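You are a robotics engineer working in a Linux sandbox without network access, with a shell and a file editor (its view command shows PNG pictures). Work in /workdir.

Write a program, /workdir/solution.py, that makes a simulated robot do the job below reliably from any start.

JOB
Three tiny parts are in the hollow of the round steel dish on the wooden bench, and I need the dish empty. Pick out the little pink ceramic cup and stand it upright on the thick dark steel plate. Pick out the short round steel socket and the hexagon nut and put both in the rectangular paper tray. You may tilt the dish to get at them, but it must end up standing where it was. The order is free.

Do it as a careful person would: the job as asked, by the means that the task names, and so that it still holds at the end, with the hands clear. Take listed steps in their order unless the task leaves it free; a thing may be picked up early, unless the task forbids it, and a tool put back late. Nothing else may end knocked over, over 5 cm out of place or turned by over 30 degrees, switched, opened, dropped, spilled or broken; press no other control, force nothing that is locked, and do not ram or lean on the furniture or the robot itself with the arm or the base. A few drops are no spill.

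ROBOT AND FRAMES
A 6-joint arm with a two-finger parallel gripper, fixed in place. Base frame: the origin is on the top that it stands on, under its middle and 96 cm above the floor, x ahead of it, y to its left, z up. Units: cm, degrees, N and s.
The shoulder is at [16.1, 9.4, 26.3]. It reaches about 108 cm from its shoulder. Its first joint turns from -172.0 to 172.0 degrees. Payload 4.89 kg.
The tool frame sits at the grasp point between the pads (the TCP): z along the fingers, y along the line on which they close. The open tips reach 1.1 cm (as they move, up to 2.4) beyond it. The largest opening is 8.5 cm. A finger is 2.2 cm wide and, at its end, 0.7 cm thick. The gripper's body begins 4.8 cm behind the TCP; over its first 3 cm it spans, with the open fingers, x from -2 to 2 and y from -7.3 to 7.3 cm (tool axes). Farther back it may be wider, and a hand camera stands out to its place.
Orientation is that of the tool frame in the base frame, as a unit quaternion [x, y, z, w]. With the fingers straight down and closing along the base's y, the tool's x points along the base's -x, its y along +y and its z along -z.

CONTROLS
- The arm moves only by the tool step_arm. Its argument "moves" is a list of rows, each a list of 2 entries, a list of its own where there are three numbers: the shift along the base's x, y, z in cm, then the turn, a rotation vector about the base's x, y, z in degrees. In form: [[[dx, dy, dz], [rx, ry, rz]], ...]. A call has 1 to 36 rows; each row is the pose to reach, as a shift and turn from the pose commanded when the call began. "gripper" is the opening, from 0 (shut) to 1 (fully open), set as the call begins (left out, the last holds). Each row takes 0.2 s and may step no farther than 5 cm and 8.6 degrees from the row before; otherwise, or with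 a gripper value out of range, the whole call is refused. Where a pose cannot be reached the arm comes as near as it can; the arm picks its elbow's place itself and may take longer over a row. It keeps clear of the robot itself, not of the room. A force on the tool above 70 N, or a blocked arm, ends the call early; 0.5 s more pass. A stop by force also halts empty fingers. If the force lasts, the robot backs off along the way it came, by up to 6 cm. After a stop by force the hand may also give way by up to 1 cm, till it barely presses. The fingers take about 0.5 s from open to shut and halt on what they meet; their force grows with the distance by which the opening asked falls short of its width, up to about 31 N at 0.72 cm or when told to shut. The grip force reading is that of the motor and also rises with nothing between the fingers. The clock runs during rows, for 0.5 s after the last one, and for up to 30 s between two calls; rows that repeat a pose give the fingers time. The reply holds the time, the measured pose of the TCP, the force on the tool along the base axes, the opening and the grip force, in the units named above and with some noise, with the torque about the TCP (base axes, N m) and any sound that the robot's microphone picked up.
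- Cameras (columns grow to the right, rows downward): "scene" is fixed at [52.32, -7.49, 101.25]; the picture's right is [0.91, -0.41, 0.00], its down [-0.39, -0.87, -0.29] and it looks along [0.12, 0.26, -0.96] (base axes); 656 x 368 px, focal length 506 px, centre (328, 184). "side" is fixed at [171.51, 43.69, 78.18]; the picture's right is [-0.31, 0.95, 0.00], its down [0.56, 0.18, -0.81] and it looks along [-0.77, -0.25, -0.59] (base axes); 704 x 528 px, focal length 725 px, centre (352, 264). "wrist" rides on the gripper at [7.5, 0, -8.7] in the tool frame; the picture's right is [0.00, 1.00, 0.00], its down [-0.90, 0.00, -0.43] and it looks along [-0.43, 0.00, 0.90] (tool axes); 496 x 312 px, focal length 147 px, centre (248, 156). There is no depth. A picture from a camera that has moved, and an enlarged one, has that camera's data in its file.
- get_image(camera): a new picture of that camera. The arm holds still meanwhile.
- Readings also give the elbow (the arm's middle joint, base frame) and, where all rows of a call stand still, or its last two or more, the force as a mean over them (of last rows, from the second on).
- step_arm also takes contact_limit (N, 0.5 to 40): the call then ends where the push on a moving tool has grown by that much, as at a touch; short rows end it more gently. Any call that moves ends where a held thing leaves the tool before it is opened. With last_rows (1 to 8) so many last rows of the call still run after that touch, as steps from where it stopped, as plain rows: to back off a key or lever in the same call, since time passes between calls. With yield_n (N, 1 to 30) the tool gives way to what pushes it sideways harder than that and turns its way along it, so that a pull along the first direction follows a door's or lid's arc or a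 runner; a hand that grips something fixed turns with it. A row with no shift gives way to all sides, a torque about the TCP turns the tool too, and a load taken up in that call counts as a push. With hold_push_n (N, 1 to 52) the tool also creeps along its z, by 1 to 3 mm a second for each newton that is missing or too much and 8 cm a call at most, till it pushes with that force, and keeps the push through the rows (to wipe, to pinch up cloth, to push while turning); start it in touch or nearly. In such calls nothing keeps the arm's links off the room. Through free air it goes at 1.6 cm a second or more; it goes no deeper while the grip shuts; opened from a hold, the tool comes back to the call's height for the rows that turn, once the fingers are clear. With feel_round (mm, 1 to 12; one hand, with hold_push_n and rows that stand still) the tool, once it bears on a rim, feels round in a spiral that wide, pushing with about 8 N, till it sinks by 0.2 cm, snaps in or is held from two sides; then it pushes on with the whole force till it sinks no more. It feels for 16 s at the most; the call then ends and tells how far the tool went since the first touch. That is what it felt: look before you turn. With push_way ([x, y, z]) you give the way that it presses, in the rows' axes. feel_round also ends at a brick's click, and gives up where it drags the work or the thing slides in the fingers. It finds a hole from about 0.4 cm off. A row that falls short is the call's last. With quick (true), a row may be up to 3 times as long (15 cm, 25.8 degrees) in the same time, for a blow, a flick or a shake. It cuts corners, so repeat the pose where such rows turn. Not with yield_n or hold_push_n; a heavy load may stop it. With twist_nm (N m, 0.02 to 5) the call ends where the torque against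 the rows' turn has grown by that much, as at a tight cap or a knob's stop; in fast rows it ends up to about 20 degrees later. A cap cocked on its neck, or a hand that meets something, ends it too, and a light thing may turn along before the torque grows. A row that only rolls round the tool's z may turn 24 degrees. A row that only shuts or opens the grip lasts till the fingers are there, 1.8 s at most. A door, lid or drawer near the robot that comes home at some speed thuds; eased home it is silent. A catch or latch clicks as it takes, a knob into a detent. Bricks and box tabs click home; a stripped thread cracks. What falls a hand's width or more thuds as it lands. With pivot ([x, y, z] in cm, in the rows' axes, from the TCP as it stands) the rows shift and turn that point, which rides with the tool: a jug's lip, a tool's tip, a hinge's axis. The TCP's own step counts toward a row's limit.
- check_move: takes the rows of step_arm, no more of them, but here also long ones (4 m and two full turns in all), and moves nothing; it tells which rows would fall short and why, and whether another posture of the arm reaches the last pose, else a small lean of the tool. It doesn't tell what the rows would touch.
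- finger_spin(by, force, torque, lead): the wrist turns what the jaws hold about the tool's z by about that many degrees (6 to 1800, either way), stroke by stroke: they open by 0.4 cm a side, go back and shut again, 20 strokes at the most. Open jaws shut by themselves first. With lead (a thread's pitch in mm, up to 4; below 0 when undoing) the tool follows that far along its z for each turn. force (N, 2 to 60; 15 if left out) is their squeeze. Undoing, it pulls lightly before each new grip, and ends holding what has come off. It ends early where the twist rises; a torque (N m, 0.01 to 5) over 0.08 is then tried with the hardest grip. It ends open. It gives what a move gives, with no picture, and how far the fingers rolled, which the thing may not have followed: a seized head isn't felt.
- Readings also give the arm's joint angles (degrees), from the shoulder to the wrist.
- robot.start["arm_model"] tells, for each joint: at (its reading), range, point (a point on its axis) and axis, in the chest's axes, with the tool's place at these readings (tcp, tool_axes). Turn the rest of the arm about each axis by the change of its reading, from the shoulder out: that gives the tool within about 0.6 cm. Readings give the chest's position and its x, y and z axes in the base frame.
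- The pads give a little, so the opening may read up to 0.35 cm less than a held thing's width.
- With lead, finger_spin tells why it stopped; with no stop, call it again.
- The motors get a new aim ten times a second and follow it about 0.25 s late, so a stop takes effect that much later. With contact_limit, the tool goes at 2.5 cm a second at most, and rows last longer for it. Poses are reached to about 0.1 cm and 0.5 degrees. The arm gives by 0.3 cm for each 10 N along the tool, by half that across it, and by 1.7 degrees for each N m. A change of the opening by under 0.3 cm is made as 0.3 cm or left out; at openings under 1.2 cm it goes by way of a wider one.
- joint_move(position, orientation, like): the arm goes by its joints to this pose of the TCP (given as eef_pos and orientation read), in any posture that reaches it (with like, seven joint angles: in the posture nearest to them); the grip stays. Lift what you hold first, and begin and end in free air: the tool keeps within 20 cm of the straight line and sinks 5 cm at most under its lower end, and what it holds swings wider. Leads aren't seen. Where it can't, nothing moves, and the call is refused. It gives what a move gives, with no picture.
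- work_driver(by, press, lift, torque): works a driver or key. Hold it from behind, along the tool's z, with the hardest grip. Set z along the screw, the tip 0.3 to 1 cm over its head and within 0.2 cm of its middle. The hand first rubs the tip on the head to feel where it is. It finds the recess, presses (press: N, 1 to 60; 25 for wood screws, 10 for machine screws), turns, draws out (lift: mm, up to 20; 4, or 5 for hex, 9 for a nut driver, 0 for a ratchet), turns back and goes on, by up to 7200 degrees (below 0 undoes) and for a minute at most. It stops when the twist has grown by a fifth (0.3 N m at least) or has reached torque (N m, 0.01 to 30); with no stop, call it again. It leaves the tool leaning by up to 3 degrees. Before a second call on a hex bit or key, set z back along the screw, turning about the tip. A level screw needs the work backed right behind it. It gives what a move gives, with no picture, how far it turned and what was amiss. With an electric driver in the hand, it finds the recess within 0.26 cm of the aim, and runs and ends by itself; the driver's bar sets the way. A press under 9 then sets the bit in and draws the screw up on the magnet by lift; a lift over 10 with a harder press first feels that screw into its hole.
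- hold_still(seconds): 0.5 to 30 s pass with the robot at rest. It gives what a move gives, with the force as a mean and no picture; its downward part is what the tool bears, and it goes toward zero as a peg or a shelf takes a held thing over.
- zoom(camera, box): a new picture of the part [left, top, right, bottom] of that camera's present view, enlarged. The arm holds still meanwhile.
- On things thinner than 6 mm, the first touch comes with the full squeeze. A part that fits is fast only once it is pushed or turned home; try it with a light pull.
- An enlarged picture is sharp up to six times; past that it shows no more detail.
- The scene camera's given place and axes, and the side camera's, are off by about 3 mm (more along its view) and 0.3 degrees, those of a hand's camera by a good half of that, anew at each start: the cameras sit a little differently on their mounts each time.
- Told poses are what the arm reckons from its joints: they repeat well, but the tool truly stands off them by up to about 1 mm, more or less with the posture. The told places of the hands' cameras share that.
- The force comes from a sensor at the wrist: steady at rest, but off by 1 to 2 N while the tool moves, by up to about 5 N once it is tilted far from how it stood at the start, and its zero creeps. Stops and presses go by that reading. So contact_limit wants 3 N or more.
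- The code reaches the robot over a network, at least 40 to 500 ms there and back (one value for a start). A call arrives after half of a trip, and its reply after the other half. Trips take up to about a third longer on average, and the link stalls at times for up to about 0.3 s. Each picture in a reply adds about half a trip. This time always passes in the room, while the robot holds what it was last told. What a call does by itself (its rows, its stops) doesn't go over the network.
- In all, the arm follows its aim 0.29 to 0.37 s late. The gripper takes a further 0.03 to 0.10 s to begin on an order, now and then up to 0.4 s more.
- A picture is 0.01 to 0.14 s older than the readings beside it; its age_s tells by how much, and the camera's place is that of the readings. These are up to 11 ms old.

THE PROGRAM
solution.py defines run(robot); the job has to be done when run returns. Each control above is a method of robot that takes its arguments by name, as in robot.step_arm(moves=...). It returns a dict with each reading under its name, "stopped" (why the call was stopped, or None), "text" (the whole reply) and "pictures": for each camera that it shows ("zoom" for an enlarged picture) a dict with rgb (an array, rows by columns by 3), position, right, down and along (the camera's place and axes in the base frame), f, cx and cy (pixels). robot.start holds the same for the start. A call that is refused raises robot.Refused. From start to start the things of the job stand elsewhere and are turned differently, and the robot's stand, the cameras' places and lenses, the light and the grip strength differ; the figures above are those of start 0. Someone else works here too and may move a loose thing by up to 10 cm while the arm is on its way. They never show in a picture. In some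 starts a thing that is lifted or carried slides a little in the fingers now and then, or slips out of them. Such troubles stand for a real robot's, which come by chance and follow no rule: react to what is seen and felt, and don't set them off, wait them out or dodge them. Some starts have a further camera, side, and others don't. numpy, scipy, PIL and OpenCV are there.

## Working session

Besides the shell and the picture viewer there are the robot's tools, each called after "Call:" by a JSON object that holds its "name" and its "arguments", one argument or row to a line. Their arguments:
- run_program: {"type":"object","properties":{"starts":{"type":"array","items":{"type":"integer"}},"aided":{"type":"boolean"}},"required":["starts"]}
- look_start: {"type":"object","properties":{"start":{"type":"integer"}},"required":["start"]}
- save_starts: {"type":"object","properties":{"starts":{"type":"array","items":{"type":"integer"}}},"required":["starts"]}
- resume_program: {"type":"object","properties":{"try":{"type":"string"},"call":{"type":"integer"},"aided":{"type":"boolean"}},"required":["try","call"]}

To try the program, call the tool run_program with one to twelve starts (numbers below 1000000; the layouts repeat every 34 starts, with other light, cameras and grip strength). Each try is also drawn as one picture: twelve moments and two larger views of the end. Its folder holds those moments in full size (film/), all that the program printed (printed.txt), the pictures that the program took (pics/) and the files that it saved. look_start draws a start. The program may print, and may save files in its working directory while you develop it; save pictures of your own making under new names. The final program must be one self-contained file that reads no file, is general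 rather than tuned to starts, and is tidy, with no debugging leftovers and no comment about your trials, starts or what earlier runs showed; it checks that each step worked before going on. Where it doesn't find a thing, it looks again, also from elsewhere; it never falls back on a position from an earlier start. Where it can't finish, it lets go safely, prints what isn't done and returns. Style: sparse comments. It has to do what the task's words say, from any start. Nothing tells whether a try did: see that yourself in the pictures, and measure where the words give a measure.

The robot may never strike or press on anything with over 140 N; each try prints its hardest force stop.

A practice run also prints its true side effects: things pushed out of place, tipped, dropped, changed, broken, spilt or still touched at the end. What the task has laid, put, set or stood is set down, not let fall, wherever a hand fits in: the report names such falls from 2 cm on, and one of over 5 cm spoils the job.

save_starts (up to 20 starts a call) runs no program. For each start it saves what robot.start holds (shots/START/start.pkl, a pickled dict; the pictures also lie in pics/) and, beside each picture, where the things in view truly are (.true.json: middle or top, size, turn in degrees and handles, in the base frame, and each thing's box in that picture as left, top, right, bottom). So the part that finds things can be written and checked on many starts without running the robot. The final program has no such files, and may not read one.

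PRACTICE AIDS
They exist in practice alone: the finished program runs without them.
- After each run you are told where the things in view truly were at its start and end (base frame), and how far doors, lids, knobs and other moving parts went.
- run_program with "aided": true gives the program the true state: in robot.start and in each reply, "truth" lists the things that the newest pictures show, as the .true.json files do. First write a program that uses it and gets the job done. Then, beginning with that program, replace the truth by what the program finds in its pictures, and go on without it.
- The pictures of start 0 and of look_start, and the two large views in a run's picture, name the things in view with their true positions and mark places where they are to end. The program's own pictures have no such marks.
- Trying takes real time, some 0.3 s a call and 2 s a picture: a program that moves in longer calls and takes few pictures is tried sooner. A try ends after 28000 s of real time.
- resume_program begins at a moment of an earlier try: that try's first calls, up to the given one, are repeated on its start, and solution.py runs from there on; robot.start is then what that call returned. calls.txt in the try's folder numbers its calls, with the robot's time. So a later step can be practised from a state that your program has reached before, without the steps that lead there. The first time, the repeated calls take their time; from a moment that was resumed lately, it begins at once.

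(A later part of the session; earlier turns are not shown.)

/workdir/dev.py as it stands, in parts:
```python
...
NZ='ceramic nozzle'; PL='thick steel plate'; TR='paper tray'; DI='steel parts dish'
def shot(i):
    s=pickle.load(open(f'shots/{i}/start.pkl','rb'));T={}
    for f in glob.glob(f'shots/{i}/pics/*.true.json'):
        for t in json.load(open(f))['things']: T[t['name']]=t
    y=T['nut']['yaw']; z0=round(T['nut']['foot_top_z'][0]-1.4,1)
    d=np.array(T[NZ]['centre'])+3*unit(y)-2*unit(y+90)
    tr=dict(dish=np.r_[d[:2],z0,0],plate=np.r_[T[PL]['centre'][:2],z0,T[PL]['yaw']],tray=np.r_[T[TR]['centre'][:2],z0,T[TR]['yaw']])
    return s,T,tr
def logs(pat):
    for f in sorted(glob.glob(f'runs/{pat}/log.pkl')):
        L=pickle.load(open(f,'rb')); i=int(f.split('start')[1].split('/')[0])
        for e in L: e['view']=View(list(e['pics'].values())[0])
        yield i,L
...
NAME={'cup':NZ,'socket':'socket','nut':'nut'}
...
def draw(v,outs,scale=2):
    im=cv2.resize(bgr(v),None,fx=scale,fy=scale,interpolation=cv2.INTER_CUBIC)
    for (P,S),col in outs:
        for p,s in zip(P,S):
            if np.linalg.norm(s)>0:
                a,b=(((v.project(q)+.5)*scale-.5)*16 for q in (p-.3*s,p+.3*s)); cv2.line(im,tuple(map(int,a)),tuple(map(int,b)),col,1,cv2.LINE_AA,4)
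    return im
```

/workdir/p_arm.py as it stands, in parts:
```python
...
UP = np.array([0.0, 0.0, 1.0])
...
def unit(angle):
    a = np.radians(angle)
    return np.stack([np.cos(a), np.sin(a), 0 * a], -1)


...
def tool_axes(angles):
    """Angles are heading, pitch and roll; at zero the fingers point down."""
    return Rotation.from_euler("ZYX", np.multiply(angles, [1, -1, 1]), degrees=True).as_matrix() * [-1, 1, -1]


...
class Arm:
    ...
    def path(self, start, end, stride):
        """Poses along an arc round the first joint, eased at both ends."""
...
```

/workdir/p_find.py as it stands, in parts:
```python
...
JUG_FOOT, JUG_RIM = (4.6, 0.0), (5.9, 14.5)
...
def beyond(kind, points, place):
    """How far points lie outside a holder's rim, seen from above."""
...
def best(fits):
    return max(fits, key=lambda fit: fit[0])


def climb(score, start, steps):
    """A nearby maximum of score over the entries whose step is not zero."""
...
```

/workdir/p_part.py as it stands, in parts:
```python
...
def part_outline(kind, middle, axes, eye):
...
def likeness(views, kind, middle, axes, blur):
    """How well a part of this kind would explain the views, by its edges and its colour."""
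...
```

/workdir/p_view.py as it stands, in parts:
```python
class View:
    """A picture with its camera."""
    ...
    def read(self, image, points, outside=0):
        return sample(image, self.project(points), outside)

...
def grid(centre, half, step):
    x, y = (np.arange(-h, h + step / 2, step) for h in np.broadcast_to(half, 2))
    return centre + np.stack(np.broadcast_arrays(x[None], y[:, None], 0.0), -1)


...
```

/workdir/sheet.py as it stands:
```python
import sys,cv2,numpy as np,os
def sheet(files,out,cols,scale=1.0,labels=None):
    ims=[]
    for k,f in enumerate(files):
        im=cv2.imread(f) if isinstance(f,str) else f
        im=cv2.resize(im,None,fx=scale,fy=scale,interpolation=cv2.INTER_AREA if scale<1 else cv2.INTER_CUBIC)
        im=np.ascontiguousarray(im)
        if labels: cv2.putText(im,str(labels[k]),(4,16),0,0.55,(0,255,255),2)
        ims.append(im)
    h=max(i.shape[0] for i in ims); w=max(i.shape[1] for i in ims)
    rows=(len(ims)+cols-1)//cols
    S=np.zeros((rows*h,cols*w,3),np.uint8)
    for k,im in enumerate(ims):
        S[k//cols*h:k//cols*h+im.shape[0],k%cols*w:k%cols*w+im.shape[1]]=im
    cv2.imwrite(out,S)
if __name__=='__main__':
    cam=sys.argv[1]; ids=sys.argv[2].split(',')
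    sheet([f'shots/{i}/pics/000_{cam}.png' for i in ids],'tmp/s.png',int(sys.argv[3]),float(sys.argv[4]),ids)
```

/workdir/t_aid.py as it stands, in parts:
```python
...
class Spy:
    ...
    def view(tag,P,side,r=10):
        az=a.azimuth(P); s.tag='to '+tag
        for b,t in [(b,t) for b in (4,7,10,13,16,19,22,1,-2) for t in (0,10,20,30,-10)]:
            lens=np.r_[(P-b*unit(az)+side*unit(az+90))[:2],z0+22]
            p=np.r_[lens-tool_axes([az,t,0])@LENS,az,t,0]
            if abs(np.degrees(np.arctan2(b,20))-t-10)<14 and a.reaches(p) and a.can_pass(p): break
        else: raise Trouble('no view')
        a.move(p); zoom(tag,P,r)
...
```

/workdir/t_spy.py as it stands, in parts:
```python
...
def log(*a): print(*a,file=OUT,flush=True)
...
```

Call:
{"name": "run_program", "arguments": {
  "starts": [44,48,52,125,132,146,182,184,199,214,227,233],
  "aided": true
}}

```text
start 44: the program ran to its end; ended at 294 s after 170 calls; force stops 0; side effects: none; picture: runs/017_start44/film.png
truly, at the start (base frame, cm): ceramic nozzle middle [41.4, -10.3, 3.8], turned -45.0 degrees; thick steel plate middle [56.8, -25.2, 0.6], turned -124.0 degrees; socket middle [44.3, -16.0, 2.8], turned -45.0 degrees; paper tray middle [37.3, 7.7, 2.5], turned -100.0 degrees; nut middle [38.6, -14.6, 1.8], turned -45.0 degrees; bench grinder plug middle [45.1, -78.0, 22.0], turned 135.0 degrees; measuring jug middle [63.8, -41.7, 7.3], turned 135.0 degrees; steel parts dish middle [42.1, -13.8, 2.1], turned -45.0 degrees
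truly, at the end (base frame, cm): ceramic nozzle middle [58.9, -26.5, 3.6], turned 7.0 degrees; thick steel plate middle [56.8, -25.2, 0.6], turned -124.0 degrees; socket middle [39.0, 7.4, 1.8], turned -20.0 degrees; paper tray middle [37.3, 7.7, 2.5], turned -100.0 degrees; nut middle [35.4, 8.0, 0.8], turned -69.0 degrees; steel parts dish middle [42.1, -13.8, 2.1], turned -45.0 degrees; measuring jug middle [63.8, -41.7, 7.3], turned 135.0 degrees
The cup: it slid in the fingers.
DROP socket 1 15
SLIDE socket put/approach [-0.19 -0.09  1.36] [-2.02 -4.64  7.71] at [44.4, -14.5, 2.8] tilt 0 w 0.0
The socket: it slipped from the fingers.
Done.

start 48: the program ran to its end; ended at 775 s after 593 calls; force stops 0; side effects: socket on the floor; picture: runs/017_start48/film.png
truly, at the start (base frame, cm): ceramic nozzle middle [22.0, -26.4, 3.8], turned -90.0 degrees; thick steel plate middle [31.2, -50.4, 0.6], turned 67.0 degrees; socket middle [20.0, -32.4, 2.8], turned -90.0 degrees; paper tray middle [31.8, 1.1, 2.5], turned -180.0 degrees; nut middle [17.0, -27.4, 1.8], turned -90.0 degrees; measuring jug middle [15.6, -64.3, 7.3], turned 90.0 degrees; steel parts dish middle [20.0, -29.4, 2.1], turned -90.0 degrees
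truly, at the end (base frame, cm): ceramic nozzle middle [33.5, -51.3, 3.6], turned -31.0 degrees; thick steel plate middle [31.2, -50.4, 0.6], turned 67.0 degrees; socket middle [171.5, 53.5, -87.2], turned -28.0 degrees; paper tray middle [31.8, 1.1, 2.5], turned -180.0 degrees; nut middle [31.7, 1.2, 0.8], turned -118.0 degrees; steel parts dish middle [20.0, -29.4, 2.1], turned -90.0 degrees; right fitting bench drawer middle [14.6, -32.8, -13.9], slid to 0.0 (shut 0.0, open 38.5); measuring jug middle [15.6, -64.3, 7.3], turned 90.0 degrees
truly, parts that move: right fitting bench drawer slides from 0 (shut) to 385 (open) mm: 0 at the start, 0 to 0 on the way, 0 at the end
DROP socket 21 23
SLIDE socket put/approach [-0.05  0.04  1.52] [-100.15  123.35   89.29] at [171.5, 53.5, -87.2] tilt 90 w 0.0
The socket: it slipped from the fingers.
The socket: it was not found.
The socket: it was not found.
The socket: it was not found.
The socket: it was not found.
The socket: it was not found.
The socket: it was not found.
The socket: it was not found.
Not in place: socket.

start 52: the program ran to its end; ended at 227 s after 141 calls; force stops 0; side effects: none; picture: runs/017_start52/film.png
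truly, at the start (base frame, cm): ceramic nozzle middle [61.2, -17.0, 3.8], turned -180.0 degrees; thick steel plate middle [19.4, -27.6, 0.6], turned -161.0 degrees; socket middle [55.2, -15.0, 2.8], turned -180.0 degrees; paper tray middle [78.5, -15.0, 2.5], turned -28.0 degrees; nut middle [60.2, -12.0, 1.8], turned -180.0 degrees; measuring jug middle [23.3, -10.6, 7.3], turned 0.0 degrees
truly, at the end (base frame, cm): ceramic nozzle middle [20.2, -30.0, 3.6], turned 146.0 degrees; thick steel plate middle [19.4, -27.6, 0.6], turned -161.0 degrees; socket middle [79.2, -13.2, 1.8], turned -128.0 degrees; paper tray middle [78.5, -15.0, 2.5], turned -28.0 degrees; nut middle [77.6, -16.6, 0.8], turned -179.0 degrees; steel parts dish middle [58.2, -15.0, 2.1], turned -180.0 degrees; measuring jug middle [23.3, -10.6, 7.3], turned 0.0 degrees
DROP socket 1 16
SLIDE socket put/approach [-0.05 -0.06  1.41] [ 3.78 -0.15  7.69] at [56.8, -15.0, 2.8] tilt 0 w 0.0
The socket: it slipped from the fingers.
Done.

start 125: the program ran to its end; ended at 229 s after 140 calls; force stops 0; side effects: none; picture: runs/017_start125/film.png
truly, at the start (base frame, cm): ceramic nozzle middle [43.3, -12.2, 3.8], turned -45.0 degrees; thick steel plate middle [45.5, -37.2, 0.6], turned -151.0 degrees; socket middle [46.2, -17.9, 2.8], turned -45.0 degrees; paper tray middle [30.6, 10.6, 2.5], turned 120.0 degrees; nut middle [40.5, -16.5, 1.8], turned -45.0 degrees; steel parts dish middle [44.1, -15.7, 2.1], turned -45.0 degrees; measuring jug middle [65.7, -43.6, 7.3], turned 135.0 degrees
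truly, at the end (base frame, cm): ceramic nozzle middle [46.6, -39.3, 3.6], turned -10.0 degrees; thick steel plate middle [45.5, -37.2, 0.6], turned -151.0 degrees; socket middle [29.0, 9.7, 1.2], turned 120.0 degrees; paper tray middle [30.6, 10.5, 2.5], turned 120.0 degrees; nut middle [32.0, 11.4, 0.8], turned -31.0 degrees; steel parts dish middle [44.1, -15.7, 2.1], turned -45.0 degrees; right fitting bench drawer middle [33.5, -12.8, -13.9], slid to 0.0 (shut 0.0, open 38.5); measuring jug middle [65.7, -43.6, 7.3], turned 135.0 degrees
truly, parts that move: right fitting bench drawer slides from 0 (shut) to 385 (open) mm: 0 at the start, 0 to 0 on the way, 0 at the end
DROP socket 16 21
SLIDE socket put/approach [-0.2   0.    1.41] [-0.06 -1.7   9.44] at [32.2, 8.6, 1.2] tilt 90 w 0.0
The socket: it slipped from the fingers.
Done.

start 132: the program ran to its end; ended at 645 s after 416 calls; force stops 1, the hardest at 70 N; side effects: jug was pushed out of place; socket was dropped, not set down; socket was let fall 8 cm into its place; picture: runs/017_start132/film.png
truly, at the start (base frame, cm): ceramic nozzle middle [21.9, -35.5, 3.8], turned -90.0 degrees; thick steel plate middle [30.2, -62.8, 0.6], turned -115.0 degrees; socket middle [19.9, -41.5, 2.8], turned -90.0 degrees; paper tray middle [23.7, -19.1, 2.5], turned 165.0 degrees; nut middle [16.9, -36.5, 1.8], turned -90.0 degrees; steel parts dish middle [19.9, -38.5, 2.1], turned -90.0 degrees; measuring jug middle [15.5, -73.5, 7.3], turned 90.0 degrees
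truly, at the end (base frame, cm): ceramic nozzle middle [32.4, -63.8, 3.6], turned -37.0 degrees; thick steel plate middle [30.2, -62.8, 0.6], turned -115.0 degrees; socket middle [20.6, -24.9, 0.9], turned -133.0 degrees; paper tray middle [23.7, -19.0, 2.5], turned 165.0 degrees; nut middle [23.7, -19.0, 0.8], turned -135.0 degrees; steel parts dish middle [19.9, -38.5, 2.1], turned -90.0 degrees; right fitting bench drawer middle [14.5, -32.7, -13.9], slid to 0.0 (shut 0.0, open 38.5); measuring jug middle [21.8, -77.4, 7.3], turned 120.0 degrees
truly, parts that move: right fitting bench drawer slides from 0 (shut) to 385 (open) mm: 0 at the start, 0 to 0 on the way, 0 at the end; left fitting bench drawer slides from 0 (shut) to 385 (open) mm: 0 at the start, 0 to 0 on the way, 0 at the end; bench grinder wheels turns from 0 (shut) to 180 (open) degrees: 0 at the start, 0 to 0 on the way, 0 at the end; bench grinder switch turns from -7 (shut) to 7 (open) degrees: -7 at the start, -7 to -7 on the way, -7 at the end; vice jaw slides from 0 (shut) to 80 (open) mm: -0 at the start, -0 to -0 on the way, -0 at the end; vice screw bar turns from 0 (shut) to 200 (open) degrees: -0 at the start, -0 to -0 on the way, -0 at the end
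DROP socket 8 13
SLIDE socket put/approach [-0.12  0.    1.43] [-4.46 -1.06  9.53] at [20.6, -24.9, 0.9] tilt 90 w 0.0
The socket: it slipped from the fingers.
The socket: it was not found.
The socket: it is not seen where it was.
The socket: the fingers missed it.
MOVED measuring jug [15.1, -74.1, 7.3] -> [14.8, -74.6, 7.3] tilt 0 in let_go/grip tcp [24.31, -67.68, 10.54]
The socket: it is not seen where it was.
The socket: it is not seen where it was.
The socket: it is not seen where it was.
MOVED measuring jug [14.8, -74.6, 7.3] -> [15.9, -75.0, 7.9] tilt 8 in locate/scan/scan/look_twice/look/approach tcp [25
MOVED measuring jug [15.9, -75.0, 7.9] -> [22.3, -77.5, 8.2] tilt 14 in locate/scan/scan/look_twice/look/approach tcp [3
MOVED measuring jug [22.3, -77.5, 8.2] -> [21.8, -77.4, 7.3] tilt 0 in locate/scan/look_twice/look/approach tcp [17.46, 
The socket: a move was cut short.
Not in place: socket.

start 146: the program ran to its end; ended at 273 s after 185 calls; force stops 0; side effects: none; picture: runs/017_start146/film.png
truly, at the start (base frame, cm): ceramic nozzle middle [41.4, -10.3, 3.8], turned -45.0 degrees; thick steel plate middle [56.8, -25.2, 0.6], turned -124.0 degrees; socket middle [44.3, -16.0, 2.8], turned -45.0 degrees; paper tray middle [37.3, 7.7, 2.5], turned -100.0 degrees; nut middle [38.6, -14.5, 1.8], turned -45.0 degrees; steel parts dish middle [42.1, -13.8, 2.1], turned -45.0 degrees
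truly, at the end (base frame, cm): ceramic nozzle middle [58.9, -26.6, 3.6], turned 6.0 degrees; thick steel plate middle [56.8, -25.2, 0.6], turned -124.0 degrees; socket middle [35.4, 8.2, 1.2], turned 80.0 degrees; paper tray middle [37.3, 7.7, 2.5], turned -100.0 degrees; nut middle [39.0, 7.4, 0.8], turned -70.0 degrees; steel parts dish middle [42.1, -13.8, 2.1], turned -45.0 degrees; right fitting bench drawer middle [33.5, -12.8, -13.9], slid to 0.0 (shut 0.0, open 38.5); measuring jug middle [63.8, -41.7, 7.3], turned 135.0 degrees
truly, parts that move: right fitting bench drawer slides from 0 (shut) to 385 (open) mm: 0 at the start, 0 to 0 on the way, 0 at the end
MOVED socket [44.3, -16.0, 2.8] -> [41.8, -11.1, 2.8] tilt 0 in pick/approach tcp [44.2, -16.03, 10.53]
The socket: it is not seen where it was.
DROP socket 3 14
SLIDE socket put/approach [ 0.01 -0.03  1.37] [-5.74 -3.69  8.42] at [42.7, -9.2, 2.2] tilt 90 w 0.0
The socket: it slipped from the fingers.
SLIDE nut put/set_down [-0.08 -0.01  2.39] [-0.12 -0.11  3.2 ] at [39.0, 7.2, 0.8] tilt 0 w 0.0
The nut: it slipped from the fingers.
Done.

start 182: the program ran to its end; ended at 350 s after 226 calls; force stops 0; side effects: none; picture: runs/017_start182/film.png
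truly, at the start (base frame, cm): ceramic nozzle middle [42.9, -11.8, 3.8], turned -45.0 degrees; thick steel plate middle [60.2, -20.1, 0.6], turned -144.0 degrees; socket middle [45.8, -17.4, 2.8], turned -45.0 degrees; paper tray middle [29.3, -25.0, 2.5], turned 20.0 degrees; nut middle [40.1, -16.0, 1.8], turned -45.0 degrees; bench grinder plug middle [45.1, -78.0, 22.0], turned 135.0 degrees
truly, at the end (base frame, cm): ceramic nozzle middle [61.6, -22.2, 3.6], turned 13.0 degrees; thick steel plate middle [60.2, -20.1, 0.6], turned -144.0 degrees; socket middle [31.5, -24.1, 1.8], turned -40.0 degrees; paper tray middle [29.3, -25.0, 2.5], turned 20.0 degrees; nut middle [28.6, -23.2, 0.8], turned -130.0 degrees; steel parts dish middle [43.6, -15.3, 2.1], turned -45.0 degrees; right fitting bench drawer middle [33.5, -12.8, -13.9], slid to 0.0 (shut 0.0, open 38.5); measuring jug middle [65.3, -43.2, 7.3], turned 135.0 degrees
truly, parts that move: right fitting bench drawer slides from 0 (shut) to 385 (open) mm: 0 at the start, 0 to 0 on the way, 0 at the end; left fitting bench drawer slides from 0 (shut) to 385 (open) mm: 0 at the start, 0 to 0 on the way, 0 at the end
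DROP socket 6 12
SLIDE socket put/approach [ 0.05 -0.02  1.47] [-0.47  5.3   9.16] at [37.1, -23.7, 1.4] tilt 0 w 0.0
The socket: it slipped from the fingers.
The socket: it is not seen where it was.
The socket: it slid in the fingers.
The socket: it is not seen where it was.
Done.

start 184: the program ran to its end; ended at 389 s after 280 calls; force stops 0; side effects: none; picture: runs/017_start184/film.png
truly, at the start (base frame, cm): ceramic nozzle middle [22.0, -26.4, 3.8], turned -90.0 degrees; thick steel plate middle [31.2, -50.4, 0.6], turned 67.0 degrees; socket middle [20.0, -32.4, 2.8], turned -90.0 degrees; paper tray middle [31.8, 1.1, 2.5], turned -180.0 degrees; nut middle [17.0, -27.4, 1.8], turned -90.0 degrees; measuring jug middle [15.6, -64.3, 7.3], turned 90.0 degrees
truly, at the end (base frame, cm): ceramic nozzle middle [33.5, -51.3, 3.6], turned -31.0 degrees; thick steel plate middle [31.2, -50.4, 0.6], turned 67.0 degrees; socket middle [34.2, 0.8, 1.2], turned 89.0 degrees; paper tray middle [31.8, 1.1, 2.5], turned -180.0 degrees; nut middle [31.7, 2.8, 0.8], turned -149.0 degrees; steel parts dish middle [20.0, -29.4, 2.1], turned -90.0 degrees; right fitting bench drawer middle [14.6, -32.8, -13.9], slid to 0.0 (shut 0.0, open 38.5); measuring jug middle [15.6, -64.3, 7.3], turned 90.0 degrees
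truly, parts that move: right fitting bench drawer slides from 0 (shut) to 385 (open) mm: 0 at the start, 0 to 0 on the way, 0 at the end
DROP socket 8 23
SLIDE socket put/approach [-0.15  0.01  1.26] [ 2.08 -6.8   9.92] at [26.6, -20.9, 0.8] tilt 90 w 0.0
The socket: it slipped from the fingers.
The socket: it slid in the fingers.
The socket: it could not be set down.
Done.

start 199: the program ran to its end; ended at 227 s after 157 calls; force stops 0; side effects: none; picture: runs/017_start199/film.png
truly, at the start (base frame, cm): ceramic nozzle middle [41.6, -10.4, 3.8], turned -45.0 degrees; thick steel plate middle [52.8, -27.1, 0.6], turned 61.0 degrees; socket middle [44.4, -16.1, 2.8], turned -45.0 degrees; paper tray middle [28.9, 10.3, 2.5], turned 73.0 degrees; nut middle [38.8, -14.7, 1.8], turned -45.0 degrees; steel parts dish middle [42.3, -14.0, 2.1], turned -45.0 degrees; measuring jug middle [64.0, -41.9, 7.3], turned 135.0 degrees
truly, at the end (base frame, cm): ceramic nozzle middle [55.1, -28.2, 3.6], turned 3.0 degrees; thick steel plate middle [52.8, -27.1, 0.6], turned 61.0 degrees; socket middle [30.7, 9.7, 1.2], turned -18.0 degrees; paper tray middle [28.8, 10.2, 2.5], turned 73.0 degrees; nut middle [26.8, 10.9, 0.8], turned -77.0 degrees; steel parts dish middle [42.3, -14.0, 2.1], turned -45.0 degrees; right fitting bench drawer middle [33.5, -12.8, -13.9], slid to 0.0 (shut 0.0, open 38.5); measuring jug middle [64.0, -41.9, 7.3], turned 135.0 degrees
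truly, parts that move: right fitting bench drawer slides from 0 (shut) to 385 (open) mm: 0 at the start, 0 to 0 on the way, 0 at the end
DROP socket 15 19
SLIDE socket put/approach [-0.03 -0.05  1.3 ] [-0.05 -3.57  9.81] at [28.2, 5.7, 1.2] tilt 90 w 0.0
The socket: it slipped from the fingers.
The socket: there is no room for the fingers.
Done.

start 214: the program ran to its end; ended at 467 s after 248 calls; force stops 0; side effects: none; picture: runs/017_start214/film.png
truly, at the start (base frame, cm): ceramic nozzle middle [41.4, -10.3, 3.8], turned -45.0 degrees; thick steel plate middle [56.8, -25.2, 0.6], turned -124.0 degrees; socket middle [44.3, -16.0, 2.8], turned -45.0 degrees; paper tray middle [37.3, 7.7, 2.5], turned -100.0 degrees; nut middle [38.6, -14.6, 1.8], turned -45.0 degrees; steel parts dish middle [42.1, -13.8, 2.1], turned -45.0 degrees; measuring jug middle [63.8, -41.7, 7.3], turned 135.0 degrees
truly, at the end (base frame, cm): ceramic nozzle middle [59.1, -26.6, 3.6], turned 8.0 degrees; thick steel plate middle [56.8, -25.2, 0.6], turned -124.0 degrees; socket middle [35.5, 8.0, 1.8], turned -69.0 degrees; paper tray middle [37.3, 7.7, 2.5], turned -100.0 degrees; nut middle [38.9, 7.3, 0.8], turned -70.0 degrees; steel parts dish middle [42.1, -13.8, 2.1], turned -45.0 degrees; measuring jug middle [63.8, -41.7, 7.3], turned 135.0 degrees
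DROP socket 3 15
SLIDE socket put/approach [0.08 0.04 1.41] [-2.49 -5.39  7.79] at [44.4, -11.5, 2.8] tilt 0 w 0.0
The socket: it slipped from the fingers.
The socket: it could not be set down.
The socket: it could not be set down.
Done.

start 227: the program ran to its end; ended at 248 s after 156 calls; force stops 0; side effects: none; picture: runs/017_start227/film.png
truly, at the start (base frame, cm): ceramic nozzle middle [43.3, -12.2, 3.8], turned -45.0 degrees; thick steel plate middle [45.5, -37.2, 0.6], turned -151.0 degrees; socket middle [46.2, -17.9, 2.8], turned -45.0 degrees; paper tray middle [30.6, 10.6, 2.5], turned 120.0 degrees; nut middle [40.5, -16.5, 1.8], turned -45.0 degrees; measuring jug middle [65.7, -43.6, 7.3], turned 135.0 degrees; steel parts dish middle [44.1, -15.7, 2.1], turned -45.0 degrees; bench grinder plug middle [45.1, -78.0, 22.0], turned 135.0 degrees
truly, at the end (base frame, cm): ceramic nozzle middle [46.7, -39.4, 3.6], turned -10.0 degrees; thick steel plate middle [45.5, -37.2, 0.6], turned -151.0 degrees; socket middle [26.0, 6.0, 1.2], turned 86.0 degrees; paper tray middle [27.4, 3.8, 2.5], turned 118.0 degrees; nut middle [28.5, 1.6, 0.8], turned -31.0 degrees; steel parts dish middle [44.1, -15.7, 2.1], turned -45.0 degrees; right fitting bench drawer middle [33.5, -12.8, -13.9], slid to 0.0 (shut 0.0, open 38.5); measuring jug middle [65.7, -43.6, 7.3], turned 135.0 degrees
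truly, parts that move: right fitting bench drawer slides from 0 (shut) to 385 (open) mm: 0 at the start, 0 to 0 on the way, 0 at the end; left fitting bench drawer slides from 0 (shut) to 385 (open) mm: 0 at the start, 0 to 0 on the way, 0 at the end
DROP socket 10 21
MOVED paper tray [30.6, 10.6, 2.5] -> [27.4, 3.8, 2.5] tilt 0 in put/approach tcp [39.17, 4.63, 10.6]
SLIDE socket put/approach [-0.02 -0.01  1.51] [-0.04 -4.65  9.79] at [39.1, 0.0, 0.8] tilt 90 w 0.0
The socket: it slipped from the fingers.
Done.

start 233: the program ran to its end; ended at 235 s after 167 calls; force stops 0; side effects: none; picture: runs/017_start233/film.png
truly, at the start (base frame, cm): ceramic nozzle middle [41.6, -10.4, 3.8], turned -45.0 degrees; thick steel plate middle [52.8, -27.1, 0.6], turned 61.0 degrees; socket middle [44.4, -16.1, 2.8], turned -45.0 degrees; paper tray middle [28.9, 10.3, 2.5], turned 73.0 degrees; nut middle [38.8, -14.7, 1.8], turned -45.0 degrees; steel parts dish middle [42.3, -14.0, 2.1], turned -45.0 degrees; measuring jug middle [64.0, -41.9, 7.3], turned 135.0 degrees
truly, at the end (base frame, cm): ceramic nozzle middle [55.0, -28.2, 3.6], turned 4.0 degrees; thick steel plate middle [52.8, -27.1, 0.6], turned 61.0 degrees; socket middle [27.0, 11.0, 1.2], turned -109.0 degrees; paper tray middle [28.9, 10.3, 2.5], turned 73.0 degrees; nut middle [30.7, 9.6, 0.8], turned -77.0 degrees; steel parts dish middle [42.3, -14.0, 2.1], turned -45.0 degrees; right fitting bench drawer middle [33.5, -12.8, -13.9], slid to 0.0 (shut 0.0, open 38.5); measuring jug middle [64.0, -41.9, 7.3], turned 135.0 degrees
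truly, parts that move: right fitting bench drawer slides from 0 (shut) to 385 (open) mm: 0 at the start, 0 to 0 on the way, 0 at the end
DROP socket 9 19
SLIDE socket put/approach [-0.09  0.03  1.4 ] [-2.94 -4.88  9.96] at [36.7, -1.4, 0.8] tilt 90 w 0.0
The socket: it slipped from the fingers.
MOVED nut [38.8, -14.7, 1.8] -> [45.5, -14.5, 1.8] tilt 0 in pick tcp [38.77, -14.69, 6.19]
The nut: it is not seen where it was.
Done.
```

```bash
cd /workdir && for s in 44 48 52 125 132 146 182 184 199 214 227 233; do echo "== $s" $(grep "find_jug" runs/017_start$s/trace.txt | sed 's/.*find_jug *//; s/ [0-9.]*s$//' | tr '\n' ' ') "|" $(grep "> fit_holder" runs/017_start$s/trace.txt | sed 's/.*> fit_holder *//; s/, \[.*//' | tr '\n' ' '); done; grep -B25 -A8 "over 70\|force on the tool.*70\|!!" runs/017_start132/trace.txt | cut -c1-230 | tail -50
```

```text
== 44 [0.63, [62.64, -42.81, 0.69]] [0.65, [35.98, 3.48, 0.08]] [0.62, [63.98, -42.12, 0.08]] [0.67, [63.98, -42.12, 0.08]] | ['tray'] [0.68 ['plate'] [0.73
== 48 [0.47, [31.5, -45.01, 0.85]] [0.45, [31.5, -45.71, 0.05]] [0.68, [15.5, -65.71, 0.05]] [0.6, [15.5, -65.71, 0.05]] | ['tray'] [0.62 ['plate'] [0.74
== 52 [0.46, [74.32, -11.21, 1.8]] [0.53, [76.96, -11.25, 0.04]] [0.58, [8.96, 10.35, 0.04]] [0.64, [8.96, 10.35, 0.04]] | ['tray'] [0.68 ['plate'] [0.73
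== 125 [0.42, [31.14, 6.15, 2.01]] [0.48, [30.66, 7.0, 0.08]] [0.59, [65.86, -44.2, 0.08]] [0.71, [65.86, -44.2, 0.08]] | ['tray'] [0.68 ['plate'] [0.74
== 132 [0.47, [-8.23, -16.39, 1.19]] [0.49, [-8.61, -16.42, 0.07]] [0.66, [-8.61, -15.62, 0.07]] [0.73, [-8.61, -15.62, 0.07]] | ['tray'] [0.68 ['plate'] [0.75
== 146 [0.49, [9.79, -19.19, 1.0]] [0.5, [39.26, 3.34, 0.07]] [0.59, [8.86, -18.26, 0.07]] [0.65, [64.86, -41.46, 0.07]] | ['tray'] [0.65 ['plate'] [0.72
== 182 [0.47, [10.14, -17.64, 1.6]] [0.48, [93.61, -50.9, 0.09]] [0.63, [8.81, -17.3, 0.09]] [0.64, [8.81, -17.3, 0.09]] | ['tray'] [0.72 ['plate'] [0.74
== 184 [0.54, [16.26, -65.81, 1.74]] [0.42, [15.48, -65.67, 0.01]] [0.57, [15.48, -65.67, 0.01]] [0.58, [15.48, -65.67, 0.01]] | ['tray'] [0.59 ['plate'] [0.72
== 199 [0.63, [64.0, -41.37, 1.59]] [0.58, [64.3, -42.38, 0.08]] [0.72, [64.3, -42.38, 0.08]] [0.77, [64.3, -42.38, 0.08]] | ['tray'] [0.72 ['plate'] [0.75
== 214 [0.43, [35.33, 5.8, 1.76]] [0.48, [35.35, 4.88, 0.1]] [0.61, [64.95, -42.32, 0.1]] [0.66, [64.15, -42.32, 0.1]] | ['tray'] [0.67 ['plate'] [0.73
== 227 [0.42, [67.0, -43.95, 1.64]] [0.48, [34.01, 6.17, 0.09]] [0.58, [66.81, -45.03, 0.09]] [0.65, [66.81, -45.03, 0.09]] | ['tray'] [0.68 ['plate'] [0.75
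== 233 [0.34, [12.39, -16.6, 2.29]] [0.38, [10.64, -18.42, 0.09]] [0.46, [65.04, -43.22, 0.09]] [0.5, [10.64, -16.02, 0.09]] | ['tray'] [0.72 ['plate'] [0.75
   > approach  [9.91, -61.38, 20.37, -90.02, 0.0, 0.0] 0.2s
389 pic 108 locate/scan/look_twice/look
391 611.6 locate/scan/look_twice/look/approach [1.97, -61.38, 20.39] [-90.   0.  -0.] [-0.3, 0.6, -0.7] 8.51    
   > approach  [1.91, -61.38, 20.37, -90.02, 0.0, 0.0] 0.2s
392 pic 109 locate/scan/look_twice/look
   > candidates ['socket'] ['socket(0.13 [ 1.915e+01 -7.739e+01  7.000e-02] y20 U)', 'socket(0.11 [  6.77 -69.42   0.07] y30 U)', 'socket(0.32 [ 2.825e+01 -7.213e+01  7.000e-02] y64 L)', 'socket(0.21 [ 1.989e+01 -7.808e+01  7.000e
MOVED measuring jug [14.8, -74.6, 7.3] -> [15.9, -75.0, 7.9] tilt 8 in locate/scan/scan/look_twice/look/approach tcp [25.44, -76.66, 14.43]
394 617.0 locate/scan/scan/look_twice/look/approach [25.44, -76.66, 14.43] [-73.  -0.  -0.] [-1.9, 0.4, 0.4] 8.51    
   > approach  [25.46, -76.66, 14.37, -72.81, 0.0, 0.0] 0.1s
395 pic 110 locate/scan/scan/look_twice/look
MOVED measuring jug [15.9, -75.0, 7.9] -> [22.3, -77.5, 8.2] tilt 14 in locate/scan/scan/look_twice/look/approach tcp [33.07, -74.31, 14.31]
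397 619.8 locate/scan/scan/look_twice/look/approach [33.07, -74.31, 14.31] [-73.   0.   0.] [-1.8, 0.1, 0.2] 8.51    
   > approach  [33.1, -74.29, 14.37, -72.81, 0.0, 0.0] 0.2s
398 pic 111 locate/scan/scan/look_twice/look
   > candidates ['socket'] ['socket(0.05 [ 2.905e+01 -7.288e+01  7.000e-02] y40 U)', 'socket(0.06 [ 3.106e+01 -7.335e+01  7.000e-02] y10 U)', 'socket(0.18 [ 2.954e+01 -7.292e+01  7.000e-02] y77 L)', 'socket(0.11 [ 3.135e+01 -7.370
   > scan ['socket'] None 1.6s
   > scan ['socket'] None 3.8s
MOVED measuring jug [22.3, -77.5, 8.2] -> [21.8, -77.4, 7.3] tilt 0 in locate/scan/look_twice/look/approach tcp [17.46, -81.77, 20.36]
400 624.4 locate/scan/look_twice/look/approach [17.46, -81.77, 20.36] [-85.   0.  -0.] [-0.4, 1.5, 0.2] 8.51    
   > approach  [17.45, -81.77, 20.37, -84.76, 0.0, 0.0] 0.2s
401 pic 112 locate/scan/look_twice/look
403 627.1 locate/scan/look_twice/look/approach [9.48, -82.46, 20.39] [-85.   0.  -0.] [-1.1, -0.1, 0.3] 8.51    
   > approach  [9.48, -82.5, 20.37, -84.76, 0.0, 0.0] 0.1s
404 pic 113 locate/scan/look_twice/look
   > candidates ['socket'] ['socket(0.15 [ 23.69 -67.73   0.07] y16 U)', 'socket(0.16 [ 3.170e+01 -8.585e+01  7.000e-02] y20 U)', 'socket(0.27 [-2.7200e+00 -1.0042e+02  7.0000e-02] y158 L)', 'socket(0.27 [ 3.222e+01 -8.612e+01  7.
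406 632.8 locate/scan/scan/look_twice/look/approach [4.45, -92.11, 18.41] [-91.  14.   1.] [-0.7, 5.1, 1.2] 8.57 stopped in row 7: the force on the tool passed its limit at 70 N (the readings are from af ['stops so far: 1, the har
407 634.1 let_go/grip [4.47, -92.12, 18.41] [-91.  14.   1.] [-0.5, 6.4, 1.9] 8.57  ['stops so far: 1, the hardest at 70 N']  
408 635.4 let_go/grip [4.47, -92.12, 18.41] [-91.  14.   1.] [-0.6, 6.5, 1.8] 8.57  ['stops so far: 1, the hardest at 70 N']  
410 641.6 inspect/look/approach [17.32, -43.14, 14.33] [-70.   0.   0.] [-0.8, -0.6, -0.3] 8.51  ['stops so far: 1, the hardest at 70 N']  
   > approach  [17.29, -43.1, 14.37, -70.09, 0.0, 0.0] 0.2s
411 pic 114 inspect/look
   > best  [0.62, [19.79, -38.47, 0.07, 0.0]] 0.0s
   > track ['dish'] 0.07 0.2s
413 644.6 inspect/look/approach [24.77, -40.37, 14.32] [-70.  -0.  -0.] [-0.9, 0.5, 0.0] 8.51  ['stops so far: 1, the hardest at 70 N']  
```

```bash
cd /workdir && grep -n "put\|measure_hold\|> track\|> approach  None" runs/017_start214/trace.txt | cut -c1-210 | sed -n 22,75p
```

```text
118:SLIDE socket put/approach [0.08 0.04 1.41] [-2.49 -5.39  7.79] at [44.4, -11.5, 2.8] tilt 0 w 0.0
119:70 133.9 put/approach [43.82, -5.59, 10.59] [-19.   0.   0.] [0.4, 0.2, -0.2] 0.0 dropped  [-2.49 -5.39  7.79] 0
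126:   > track ['dish'] 0.08 0.1s
131:   > track ['dish'] 0.05 0.2s
146:88 pic 25 pick/measure_hold
148:   > measure_hold  0.36 0.2s
149:90 167.9 put/approach [38.78, 7.08, 10.57] [-10.   0.   0.] [0.4, 0.4, 0.2] 1.66   [-0.01  0.02  1.37] 0
151:91 pic 26 put/measure_hold
153:   > measure_hold  1.05 0.3s
154:92 pic 27 put
156:   > track ['tray'] 0.31 0.6s
157:94 172.4 put/approach [38.45, 7.57, 10.57] [-11.   0.   0.] [0.4, 0.3, 0.1] 1.66   [0.06 0.02 1.37] 0
159:95 pic 28 put/measure_hold
161:   > measure_hold  0.72 0.2s
162:96 pic 29 put
164:   > track ['tray'] 0.02 0.6s
165:98 176.9 put/approach [38.07, 7.47, 10.66] [-11.   0.   0.] [0.5, 0.5, 0.7] 1.66   [0.08 0.02 1.36] 0
167:99 pic 30 put/measure_hold
169:   > measure_hold  0.04 0.2s
170:100 pic 31 put
172:   > track ['tray'] 0.02 0.4s
173:101 181.8 put/set_down [38.1, 7.57, 6.28] [-11.  -0.  -0.] [0.3, 0.4, -0.4] 1.66   [-0.    0.04  1.38] 0
174:102 186.1 put/set_down [38.13, 7.59, 3.26] [-11.   0.  -0.] [0.4, 0.4, 0.3] 1.66   [0.04 0.01 1.36] 0
175:103 188.8 put/set_down/rise [38.08, 7.6, 10.59] [-11.   0.  -0.] [0.8, 0.3, -0.1] 1.66   [-0.01  0.01  1.39] 0
176:105 192.1 put/approach [38.19, 7.15, 10.55] [19.  0.  0.] [0.6, 1.2, 0.3] 1.66   [-0.02  0.04  1.35] 0
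178:106 pic 32 put/measure_hold
180:   > measure_hold  0.07 0.2s
181:107 pic 33 put
183:   > track ['tray'] 0.07 0.7s
184:108 197.3 put/set_down [38.1, 7.06, 6.34] [20. -0. -0.] [0.7, 0.8, 0.5] 1.66   [-0.01  0.04  1.34] 0
185:109 201.7 put/set_down [38.17, 7.13, 3.32] [19.  0.  0.] [0.5, 0.7, 0.1] 1.66   [ 0.08 -0.01  1.42] 0
186:110 204.4 put/set_down/rise [38.15, 7.12, 10.58] [19.  0.  0.] [0.5, 0.6, -0.7] 1.66   [ 0.05 -0.01  1.38] 0
187:112 206.6 put/approach [38.15, 7.1, 10.68] [20. -0. -0.] [0.4, 0.3, -0.2] 1.66   [0.05 0.02 1.38] 0
189:113 pic 34 put/measure_hold
191:   > measure_hold  0.03 0.3s
192:114 pic 35 put
194:   > track ['tray'] 0.04 0.5s
195:115 211.7 put/set_down [38.2, 7.08, 6.19] [20.  0.  0.] [0.2, 0.1, 0.3] 1.66   [0.   0.01 1.39] 1
196:116 215.9 put/set_down [38.21, 7.05, 3.22] [19. -0. -0.] [0.3, 1.1, 0.5] 1.66   [-0.01  0.05  1.32] 0
197:117 218.6 put/set_down/rise [38.18, 7.06, 10.63] [19. -0. -0.] [0.5, 0.1, -0.4] 1.66   [0.05 0.07 1.43] 0
210:   > track ['dish'] 0.05 0.2s
215:   > track ['dish'] 0.07 0.2s
230:141 pic 40 pick/measure_hold
232:   > measure_hold  0.33 0.2s
233:143 270.2 put/approach [38.9, 7.34, 10.55] [-10.  -0.   0.] [0.6, 0.3, -0.2] 1.66   [0.01 0.05 1.45] 0
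235:144 pic 41 put/measure_hold
237:   > measure_hold  1.08 0.2s
238:145 pic 42 put
240:   > track ['tray'] 0.26 0.4s
241:147 274.4 put/approach [38.64, 7.49, 10.63] [-10.   0.  -0.] [0.4, 0.4, -0.5] 1.66   [0.05 0.01 1.43] 0
243:148 pic 43 put/measure_hold
245:   > measure_hold  0.18 0.2s
246:149 pic 44 put
248:   > track ['tray'] 0.24 0.9s
```

```bash
cd /workdir && cat > t16.py <<'E'
from dev import *
import sys
ims=[]
for pat,ks in (('017_start214',(25,26,28,30,41,43)),):
  for i,L in logs(pat):
    for k in ks:
        e=L[k]; v=e['view']; R=tool_axes(e['pose'][3:]); v.eye+=R@e['err']; h=e['hold']; h2=L[k+1]['hold']
        c=np.array(e['truth']['socket']['centre']); 
        ims.append(draw(v,[(part_outline('socket',e['pose'][:3]+R@h['middle'],h['axes']@R.T,v.eye),(0,255,0)),(part_outline('socket',e['pose'][:3]+R@h2['middle'],h2['axes']@R.T,v.eye),(0,0,255))],1))
        print(k,h['middle'].round(2),((c-e['pose'][:3])@R).round(2))
cv2.imwrite('tmp/a.png',np.vstack([np.hstack(ims[:3]),np.hstack(ims[3:])]))
E
python t16.py
```

```text
25 [0.03 0.   1.33] [-0.02  0.08  1.46]
26 [-0.11  0.    1.66] [-0.01  0.02  1.37]
28 [-0.59  0.    2.41] [0.06 0.02 1.37]
30 [-0.86  0.    2.21] [0.08 0.02 1.36]
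41 [-0.11 -0.    1.66] [-0.01 -0.05  1.45]
43 [-0.59 -0.    2.44] [0.05 0.01 1.43]
```

View /workdir/tmp/a.png

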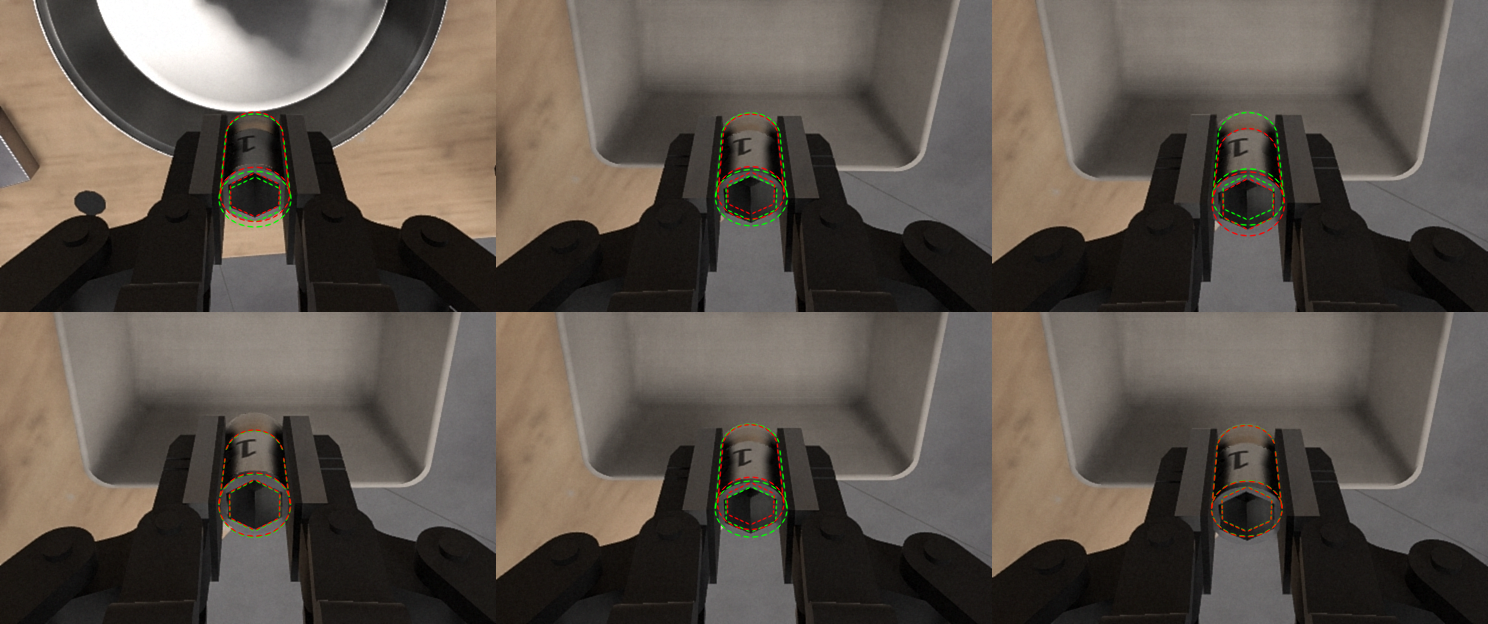

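```bash
cd /workdir && cat >> dev.py <<'E'
from PIL import Image
def scene0(d):
    j=json.load(open(d+'/pics/000_scene.json')); j['rgb']=np.array(Image.open(d+'/pics/000_scene.png').convert('RGB')); return j
def jugtruth(T):
    y=T['nut']['yaw']; d=np.array(T[NZ]['centre'])+3*unit(y)-2*unit(y+90); return d+35*unit(y)-4.4*unit(y+90)
E
cat runs/017_start44/pics/000_scene.json | head -c 400; echo; cat > t17.py <<'E'
from dev import *
import sys
from multiprocessing import Pool
cv2.setNumThreads(1)
def load(d):
    i=int(d.split('start')[1]); L=pickle.load(open(d+'/log.pkl','rb'))
    if not os.path.exists(f'shots/{i}'): return None
    s,T,tr=shot(i); V=[View(s['pictures']['scene'])]
    for e in L:
        if e['tag'].startswith('survey') and 'twice' not in e['tag']:
            v=View(list(e['pics'].values())[0])
            if 'scene' not in e['pics']: v.eye+=tool_axes(e['pose'][3:])@L[3]['err']
            V.append(v)
    return i,V,tr,jugtruth(T)
def terms(view,feet):
    spokes=unit(np.arange(0,360,12))
    facing = ((view.eye - feet) * (spokes - 0.09 * UP)).sum(-1, keepdims=True) > JUG_FOOT[0]
    outline = feet + np.where(facing, *(r * spokes + z * UP for r, z in (JUG_FOOT, JUG_RIM)))
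    shade = np.dstack([cv2.GaussianBlur(view.tint @ np.float32([1, 0, 5]), (0, 0), 0.8), view.wood])
    inner, outer = (view.read(shade, outline + side * spokes) for side in (-0.9, 0.9))
    on_wood = np.minimum(inner[..., 1], outer[..., 1]) > 0.7
    return (np.clip((outer - inner)[..., 0] / 0.15, -1, 1) * on_wood).mean(-1),on_wood.mean(-1)
def one(d):
    r=load(d)
    if not r: return
    i,V,tr,j=r; feet=grid(tr['dish'][:3],50,.8).reshape(-1,3); feet=feet[np.all([beyond(k,feet,p)>4 for k,p in tr.items()],0),None]
    dist=np.hypot(*(feet[:,0]-j)[:,:2].T); S,N=np.array([terms(v,feet) for v in V]).transpose(1,0,2); out=[]
    for q in (S.sum(0)/(N.sum(0)+.5),S.sum(0)/(N.sum(0)+1.5),(S*N).sum(0)/((N*N).sum(0)+1)):
        k=np.argmax(q-9*(dist>2.5)); f=np.argmax(q-9*(dist<7)); out+=[q[k],q[f]]
    print(i,np.round(out,2),'true',S[:,k].round(1),N[:,k].round(1),'false',feet[f,0,:2].round(),S[:,f].round(1),N[:,f].round(1),flush=True)
if __name__=='__main__': Pool(2).map(one,sorted(glob.glob('runs/'+sys.argv[1])))
E
OMP_NUM_THREADS=1 python t17.py '017_*'
```

```text
{"position": [28.23, -30.92, 102.01], "right": [0.8868, -0.4621, 0.0], "down": [-0.4374, -0.8394, -0.3227], "along": [0.1491, 0.2862, -0.9465], "f": 505.5, "cx": 328.0, "cy": 184.0, "age_s": 0.099}
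146 [0.64 0.57 0.42 0.36 0.41 0.3 ] true [0.  0.1 0.6 0.  0.5 0. ] [0.  0.1 0.7 0.  0.7 0. ] false [19. -2.] [0.2 0.  0.3 0.5 0.  0.2] [0.4 0.  0.4 0.6 0.  0.2]
125 [0.72 0.39 0.54 0.23 0.48 0.21] true [0.2 0.3 0.4 0.3 0.7 0.3] [0.2 0.4 0.5 0.3 0.8 0.3] false [ 68. -23.] [0.2 0.2 0.2 0.2 0.2 0.2] [0.7 0.5 0.5 0.7 0.4 0.7]
132 [0.62 0.66 0.41 0.45 0.36 0.4 ] true [0.  0.2 0.4 0.  0.5 0. ] [0.  0.2 0.5 0.  0.7 0. ] false [ -9. -17.] [0.5 0.  0.  0.5 0.  0.4] [0.5 0.  0.  0.5 0.  0.5]
182 [0.67 0.52 0.44 0.3  0.37 0.2 ] true [0.  0.3 0.5 0.  0.5 0. ] [0.  0.4 0.6 0.  0.6 0. ] false [ 14. -22.] [0.2 0.  0.1 0.3 0.  0.3] [0.6 0.  0.5 0.6 0.  0.5]
184 [0.63 0.5  0.53 0.3  0.56 0.23] true [0.7 0.2 0.5 0.7 0.5 0.7] [1.  0.5 0.5 1.  1.  1. ] false [ 17. -75.] [0.3 0.  0.2 0.3 0.2 0.3] [1.  0.2 0.5 1.  0.4 1. ]
214 [0.66 0.39 0.46 0.25 0.42 0.2 ] true [0.  0.  0.6 0.3 0.5 0. ] [0.  0.  0.7 0.4 0.6 0. ] false [19. -1.] [0.2 0.  0.3 0.  0.  0.2] [0.6 0.  0.4 0.1 0.  0.6]
199 [0.78 0.62 0.65 0.36 0.69 0.24] true [0.9 0.3 0.4 0.9 0.6 0.8] [1.  0.4 0.4 1.  0.7 1. ] false [12.  6.] [0.4 0.  0.1 0.2 0.  0.2] [0.4 0.  0.2 0.4 0.  0.4]
227 [0.7  0.54 0.58 0.41 0.58 0.34] true [0.6 0.4 0.5 0.7 0.7 0.7] [1.  0.4 0.5 1.  0.8 1. ] false [ 77. -62.] [0.4 0.2 0.1 0.4 0.3 0.4] [0.5 0.2 0.3 0.5 0.6 0.5]
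233 [0.51 0.45 0.4  0.26 0.39 0.19] true [ 0.3  0.3  0.5  0.3  0.5 -0.1] [0.6 0.5 0.5 0.6 0.7 0.1] false [ 92. -50.] [0.1 0.1 0.3 0.1 0.2 0.1] [0.2 0.4 0.5 0.2 0.5 0.2]
44 [0.82 0.46 0.69 0.29 0.72 0.24] true [0.9 0.3 0.6 0.9 0.5 0.9] [1.  0.3 0.7 1.  0.7 1. ] false [ 92. -49.] [0.2 0.  0.3 0.2 0.2 0.2] [0.4 0.  0.5 0.4 0.4 0.4]
48 [0.59 0.45 0.44 0.27 0.4  0.22] true [0.2 0.  0.5 0.6 0.5 0. ] [0.3 0.  0.5 0.6 1.  0. ] false [ 10. -18.] [ 0.2  0.1 -0.   0.2  0.   0.3] [0.4 0.3 0.  0.4 0.  0.5]
52 [0.61 0.55 0.47 0.29 0.48 0.22] true [0.6 0.  0.  0.5 0.3 0.6] [0.8 0.  0.  0.7 0.6 0.7] false [72. -3.] [ 0.3  0.1 -0.1  0.4  0.   0.4] [0.8 0.5 0.7 0.8 0.2 0.8]
```

```bash
cd /workdir && cat > t18.py <<'E'
from dev import *
from multiprocessing import Pool
cv2.setNumThreads(1)
def meas(v,kind,middle0,axes0,tcp,R,steps,pen):
    def changed(down, ahead, tilt):
        turn = Rotation.from_euler("y", tilt, degrees=True).as_matrix()
        return middle0 - down * R[2] + [ahead, 0, 0], axes0 @ turn.T
    def score(change, blur):
        middle, axes = changed(*change)
        return likeness([v], kind, tcp + R @ middle, axes @ R.T, blur) - np.abs(change)@pen[:3]-pen[3]*change[1]**2
    guesses = [np.array([down, 0, tilt]) for down in np.arange(-0.6, 2.5, 0.2) for tilt in ((-20, -10, 0, 10, 20) if steps[2] else (0,))]
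    guesses.sort(key=lambda change: -score(change, 0.08))
    m, c = best(climb(lambda c: score(c, 0.04), guess, steps) for guess in guesses[:4])
    return m,changed(*c)[0],c[2]
def one(d):
    L=pickle.load(open(d+'/log.pkl','rb')); out=[]; h0=None
    for e in L:
        if 'measure_hold' not in e['tag']: continue
        h=e['hold']
        if e['tag'].startswith('pick'): h0=h
        v=View(list(e['pics'].values())[0]); R=tool_axes(e['pose'][3:]); v.eye+=R@e['err']; t=e['truth'][NAME[h['kind']]]
        rel=(np.array(t['centre'])-e['pose'][:3])@R; row=[h['kind']=='cup',np.linalg.norm(rel-h0['middle'])]
        for steps,pen in (([.1,0,0],[.01,0,0,0]),([.1,.1,0],[.01,0,0,.5]),([.1,0,4],[.01,0,.0015,0]),([.1,.1,4],[.01,0,.0015,.5])):
            m,mid,tilt=meas(v,h['kind'],h0['middle'],h0['axes'],e['pose'][:3],R,steps,np.array(pen)); row+=[m,np.linalg.norm(mid-rel),tilt]
        out.append(row)
    return out
if __name__=='__main__':
    A=np.array(sum(Pool(2).map(one,sorted(glob.glob('runs/01[0-9]_start*'))),[]))
    for c in (0,1):
        B=A[A[:,0]==c]; print('cup' if c else 'socket',len(B),'prior err',np.percentile(B[:,1],[50,90,97,100]).round(2))
        for k in range(4): print('  score',np.percentile(B[:,2+3*k],[0,5,50]).round(2),'err',np.percentile(B[:,3+3*k],[50,90,97,100]).round(2),'tilt',np.percentile(abs(B[:,4+3*k]),[50,90,97,100]).round(1))
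    print(A[A[:,1]>.5].round(2))
E
OMP_NUM_THREADS=1 python t18.py
```

```text
socket 143 prior err [0.13 0.22 0.32 1.81]
  score [0.23 0.26 0.37] err [0.18 0.33 0.48 0.51] tilt [0. 0. 0. 0.]
  score [0.25 0.27 0.37] err [0.24 0.36 0.56 1.03] tilt [0. 0. 0. 0.]
  score [0.25 0.28 0.37] err [0.19 0.35 0.44 0.51] tilt [0.5 3.8 4.4 7.1]
  score [0.25 0.29 0.38] err [0.25 0.38 0.53 0.99] tilt [0.5 2.8 4.2 5.6]
cup 86 prior err [0.1  0.18 0.23 0.26]
  score [0.26 0.34 0.42] err [0.22 0.29 0.58 2.53] tilt [0. 0. 0. 0.]
  score [0.3  0.35 0.43] err [0.17 0.26 0.3  0.33] tilt [0. 0. 0. 0.]
  score [0.29 0.34 0.43] err [0.25 0.33 0.53 2.34] tilt [1.3 2.  3.2 3.9]
  score [0.31 0.36 0.43] err [0.23 0.33 0.36 0.43] tilt [1.3 2.  3.1 4.1]
[[ 0.    0.69  0.34  0.18  0.    0.34  0.24  0.    0.34  0.18 -0.12  0.34
   0.26  0.05]
 [ 0.    1.81  0.31  0.08  0.    0.31  0.07  0.    0.32  0.09  1.39  0.32
   0.08  1.29]]
```

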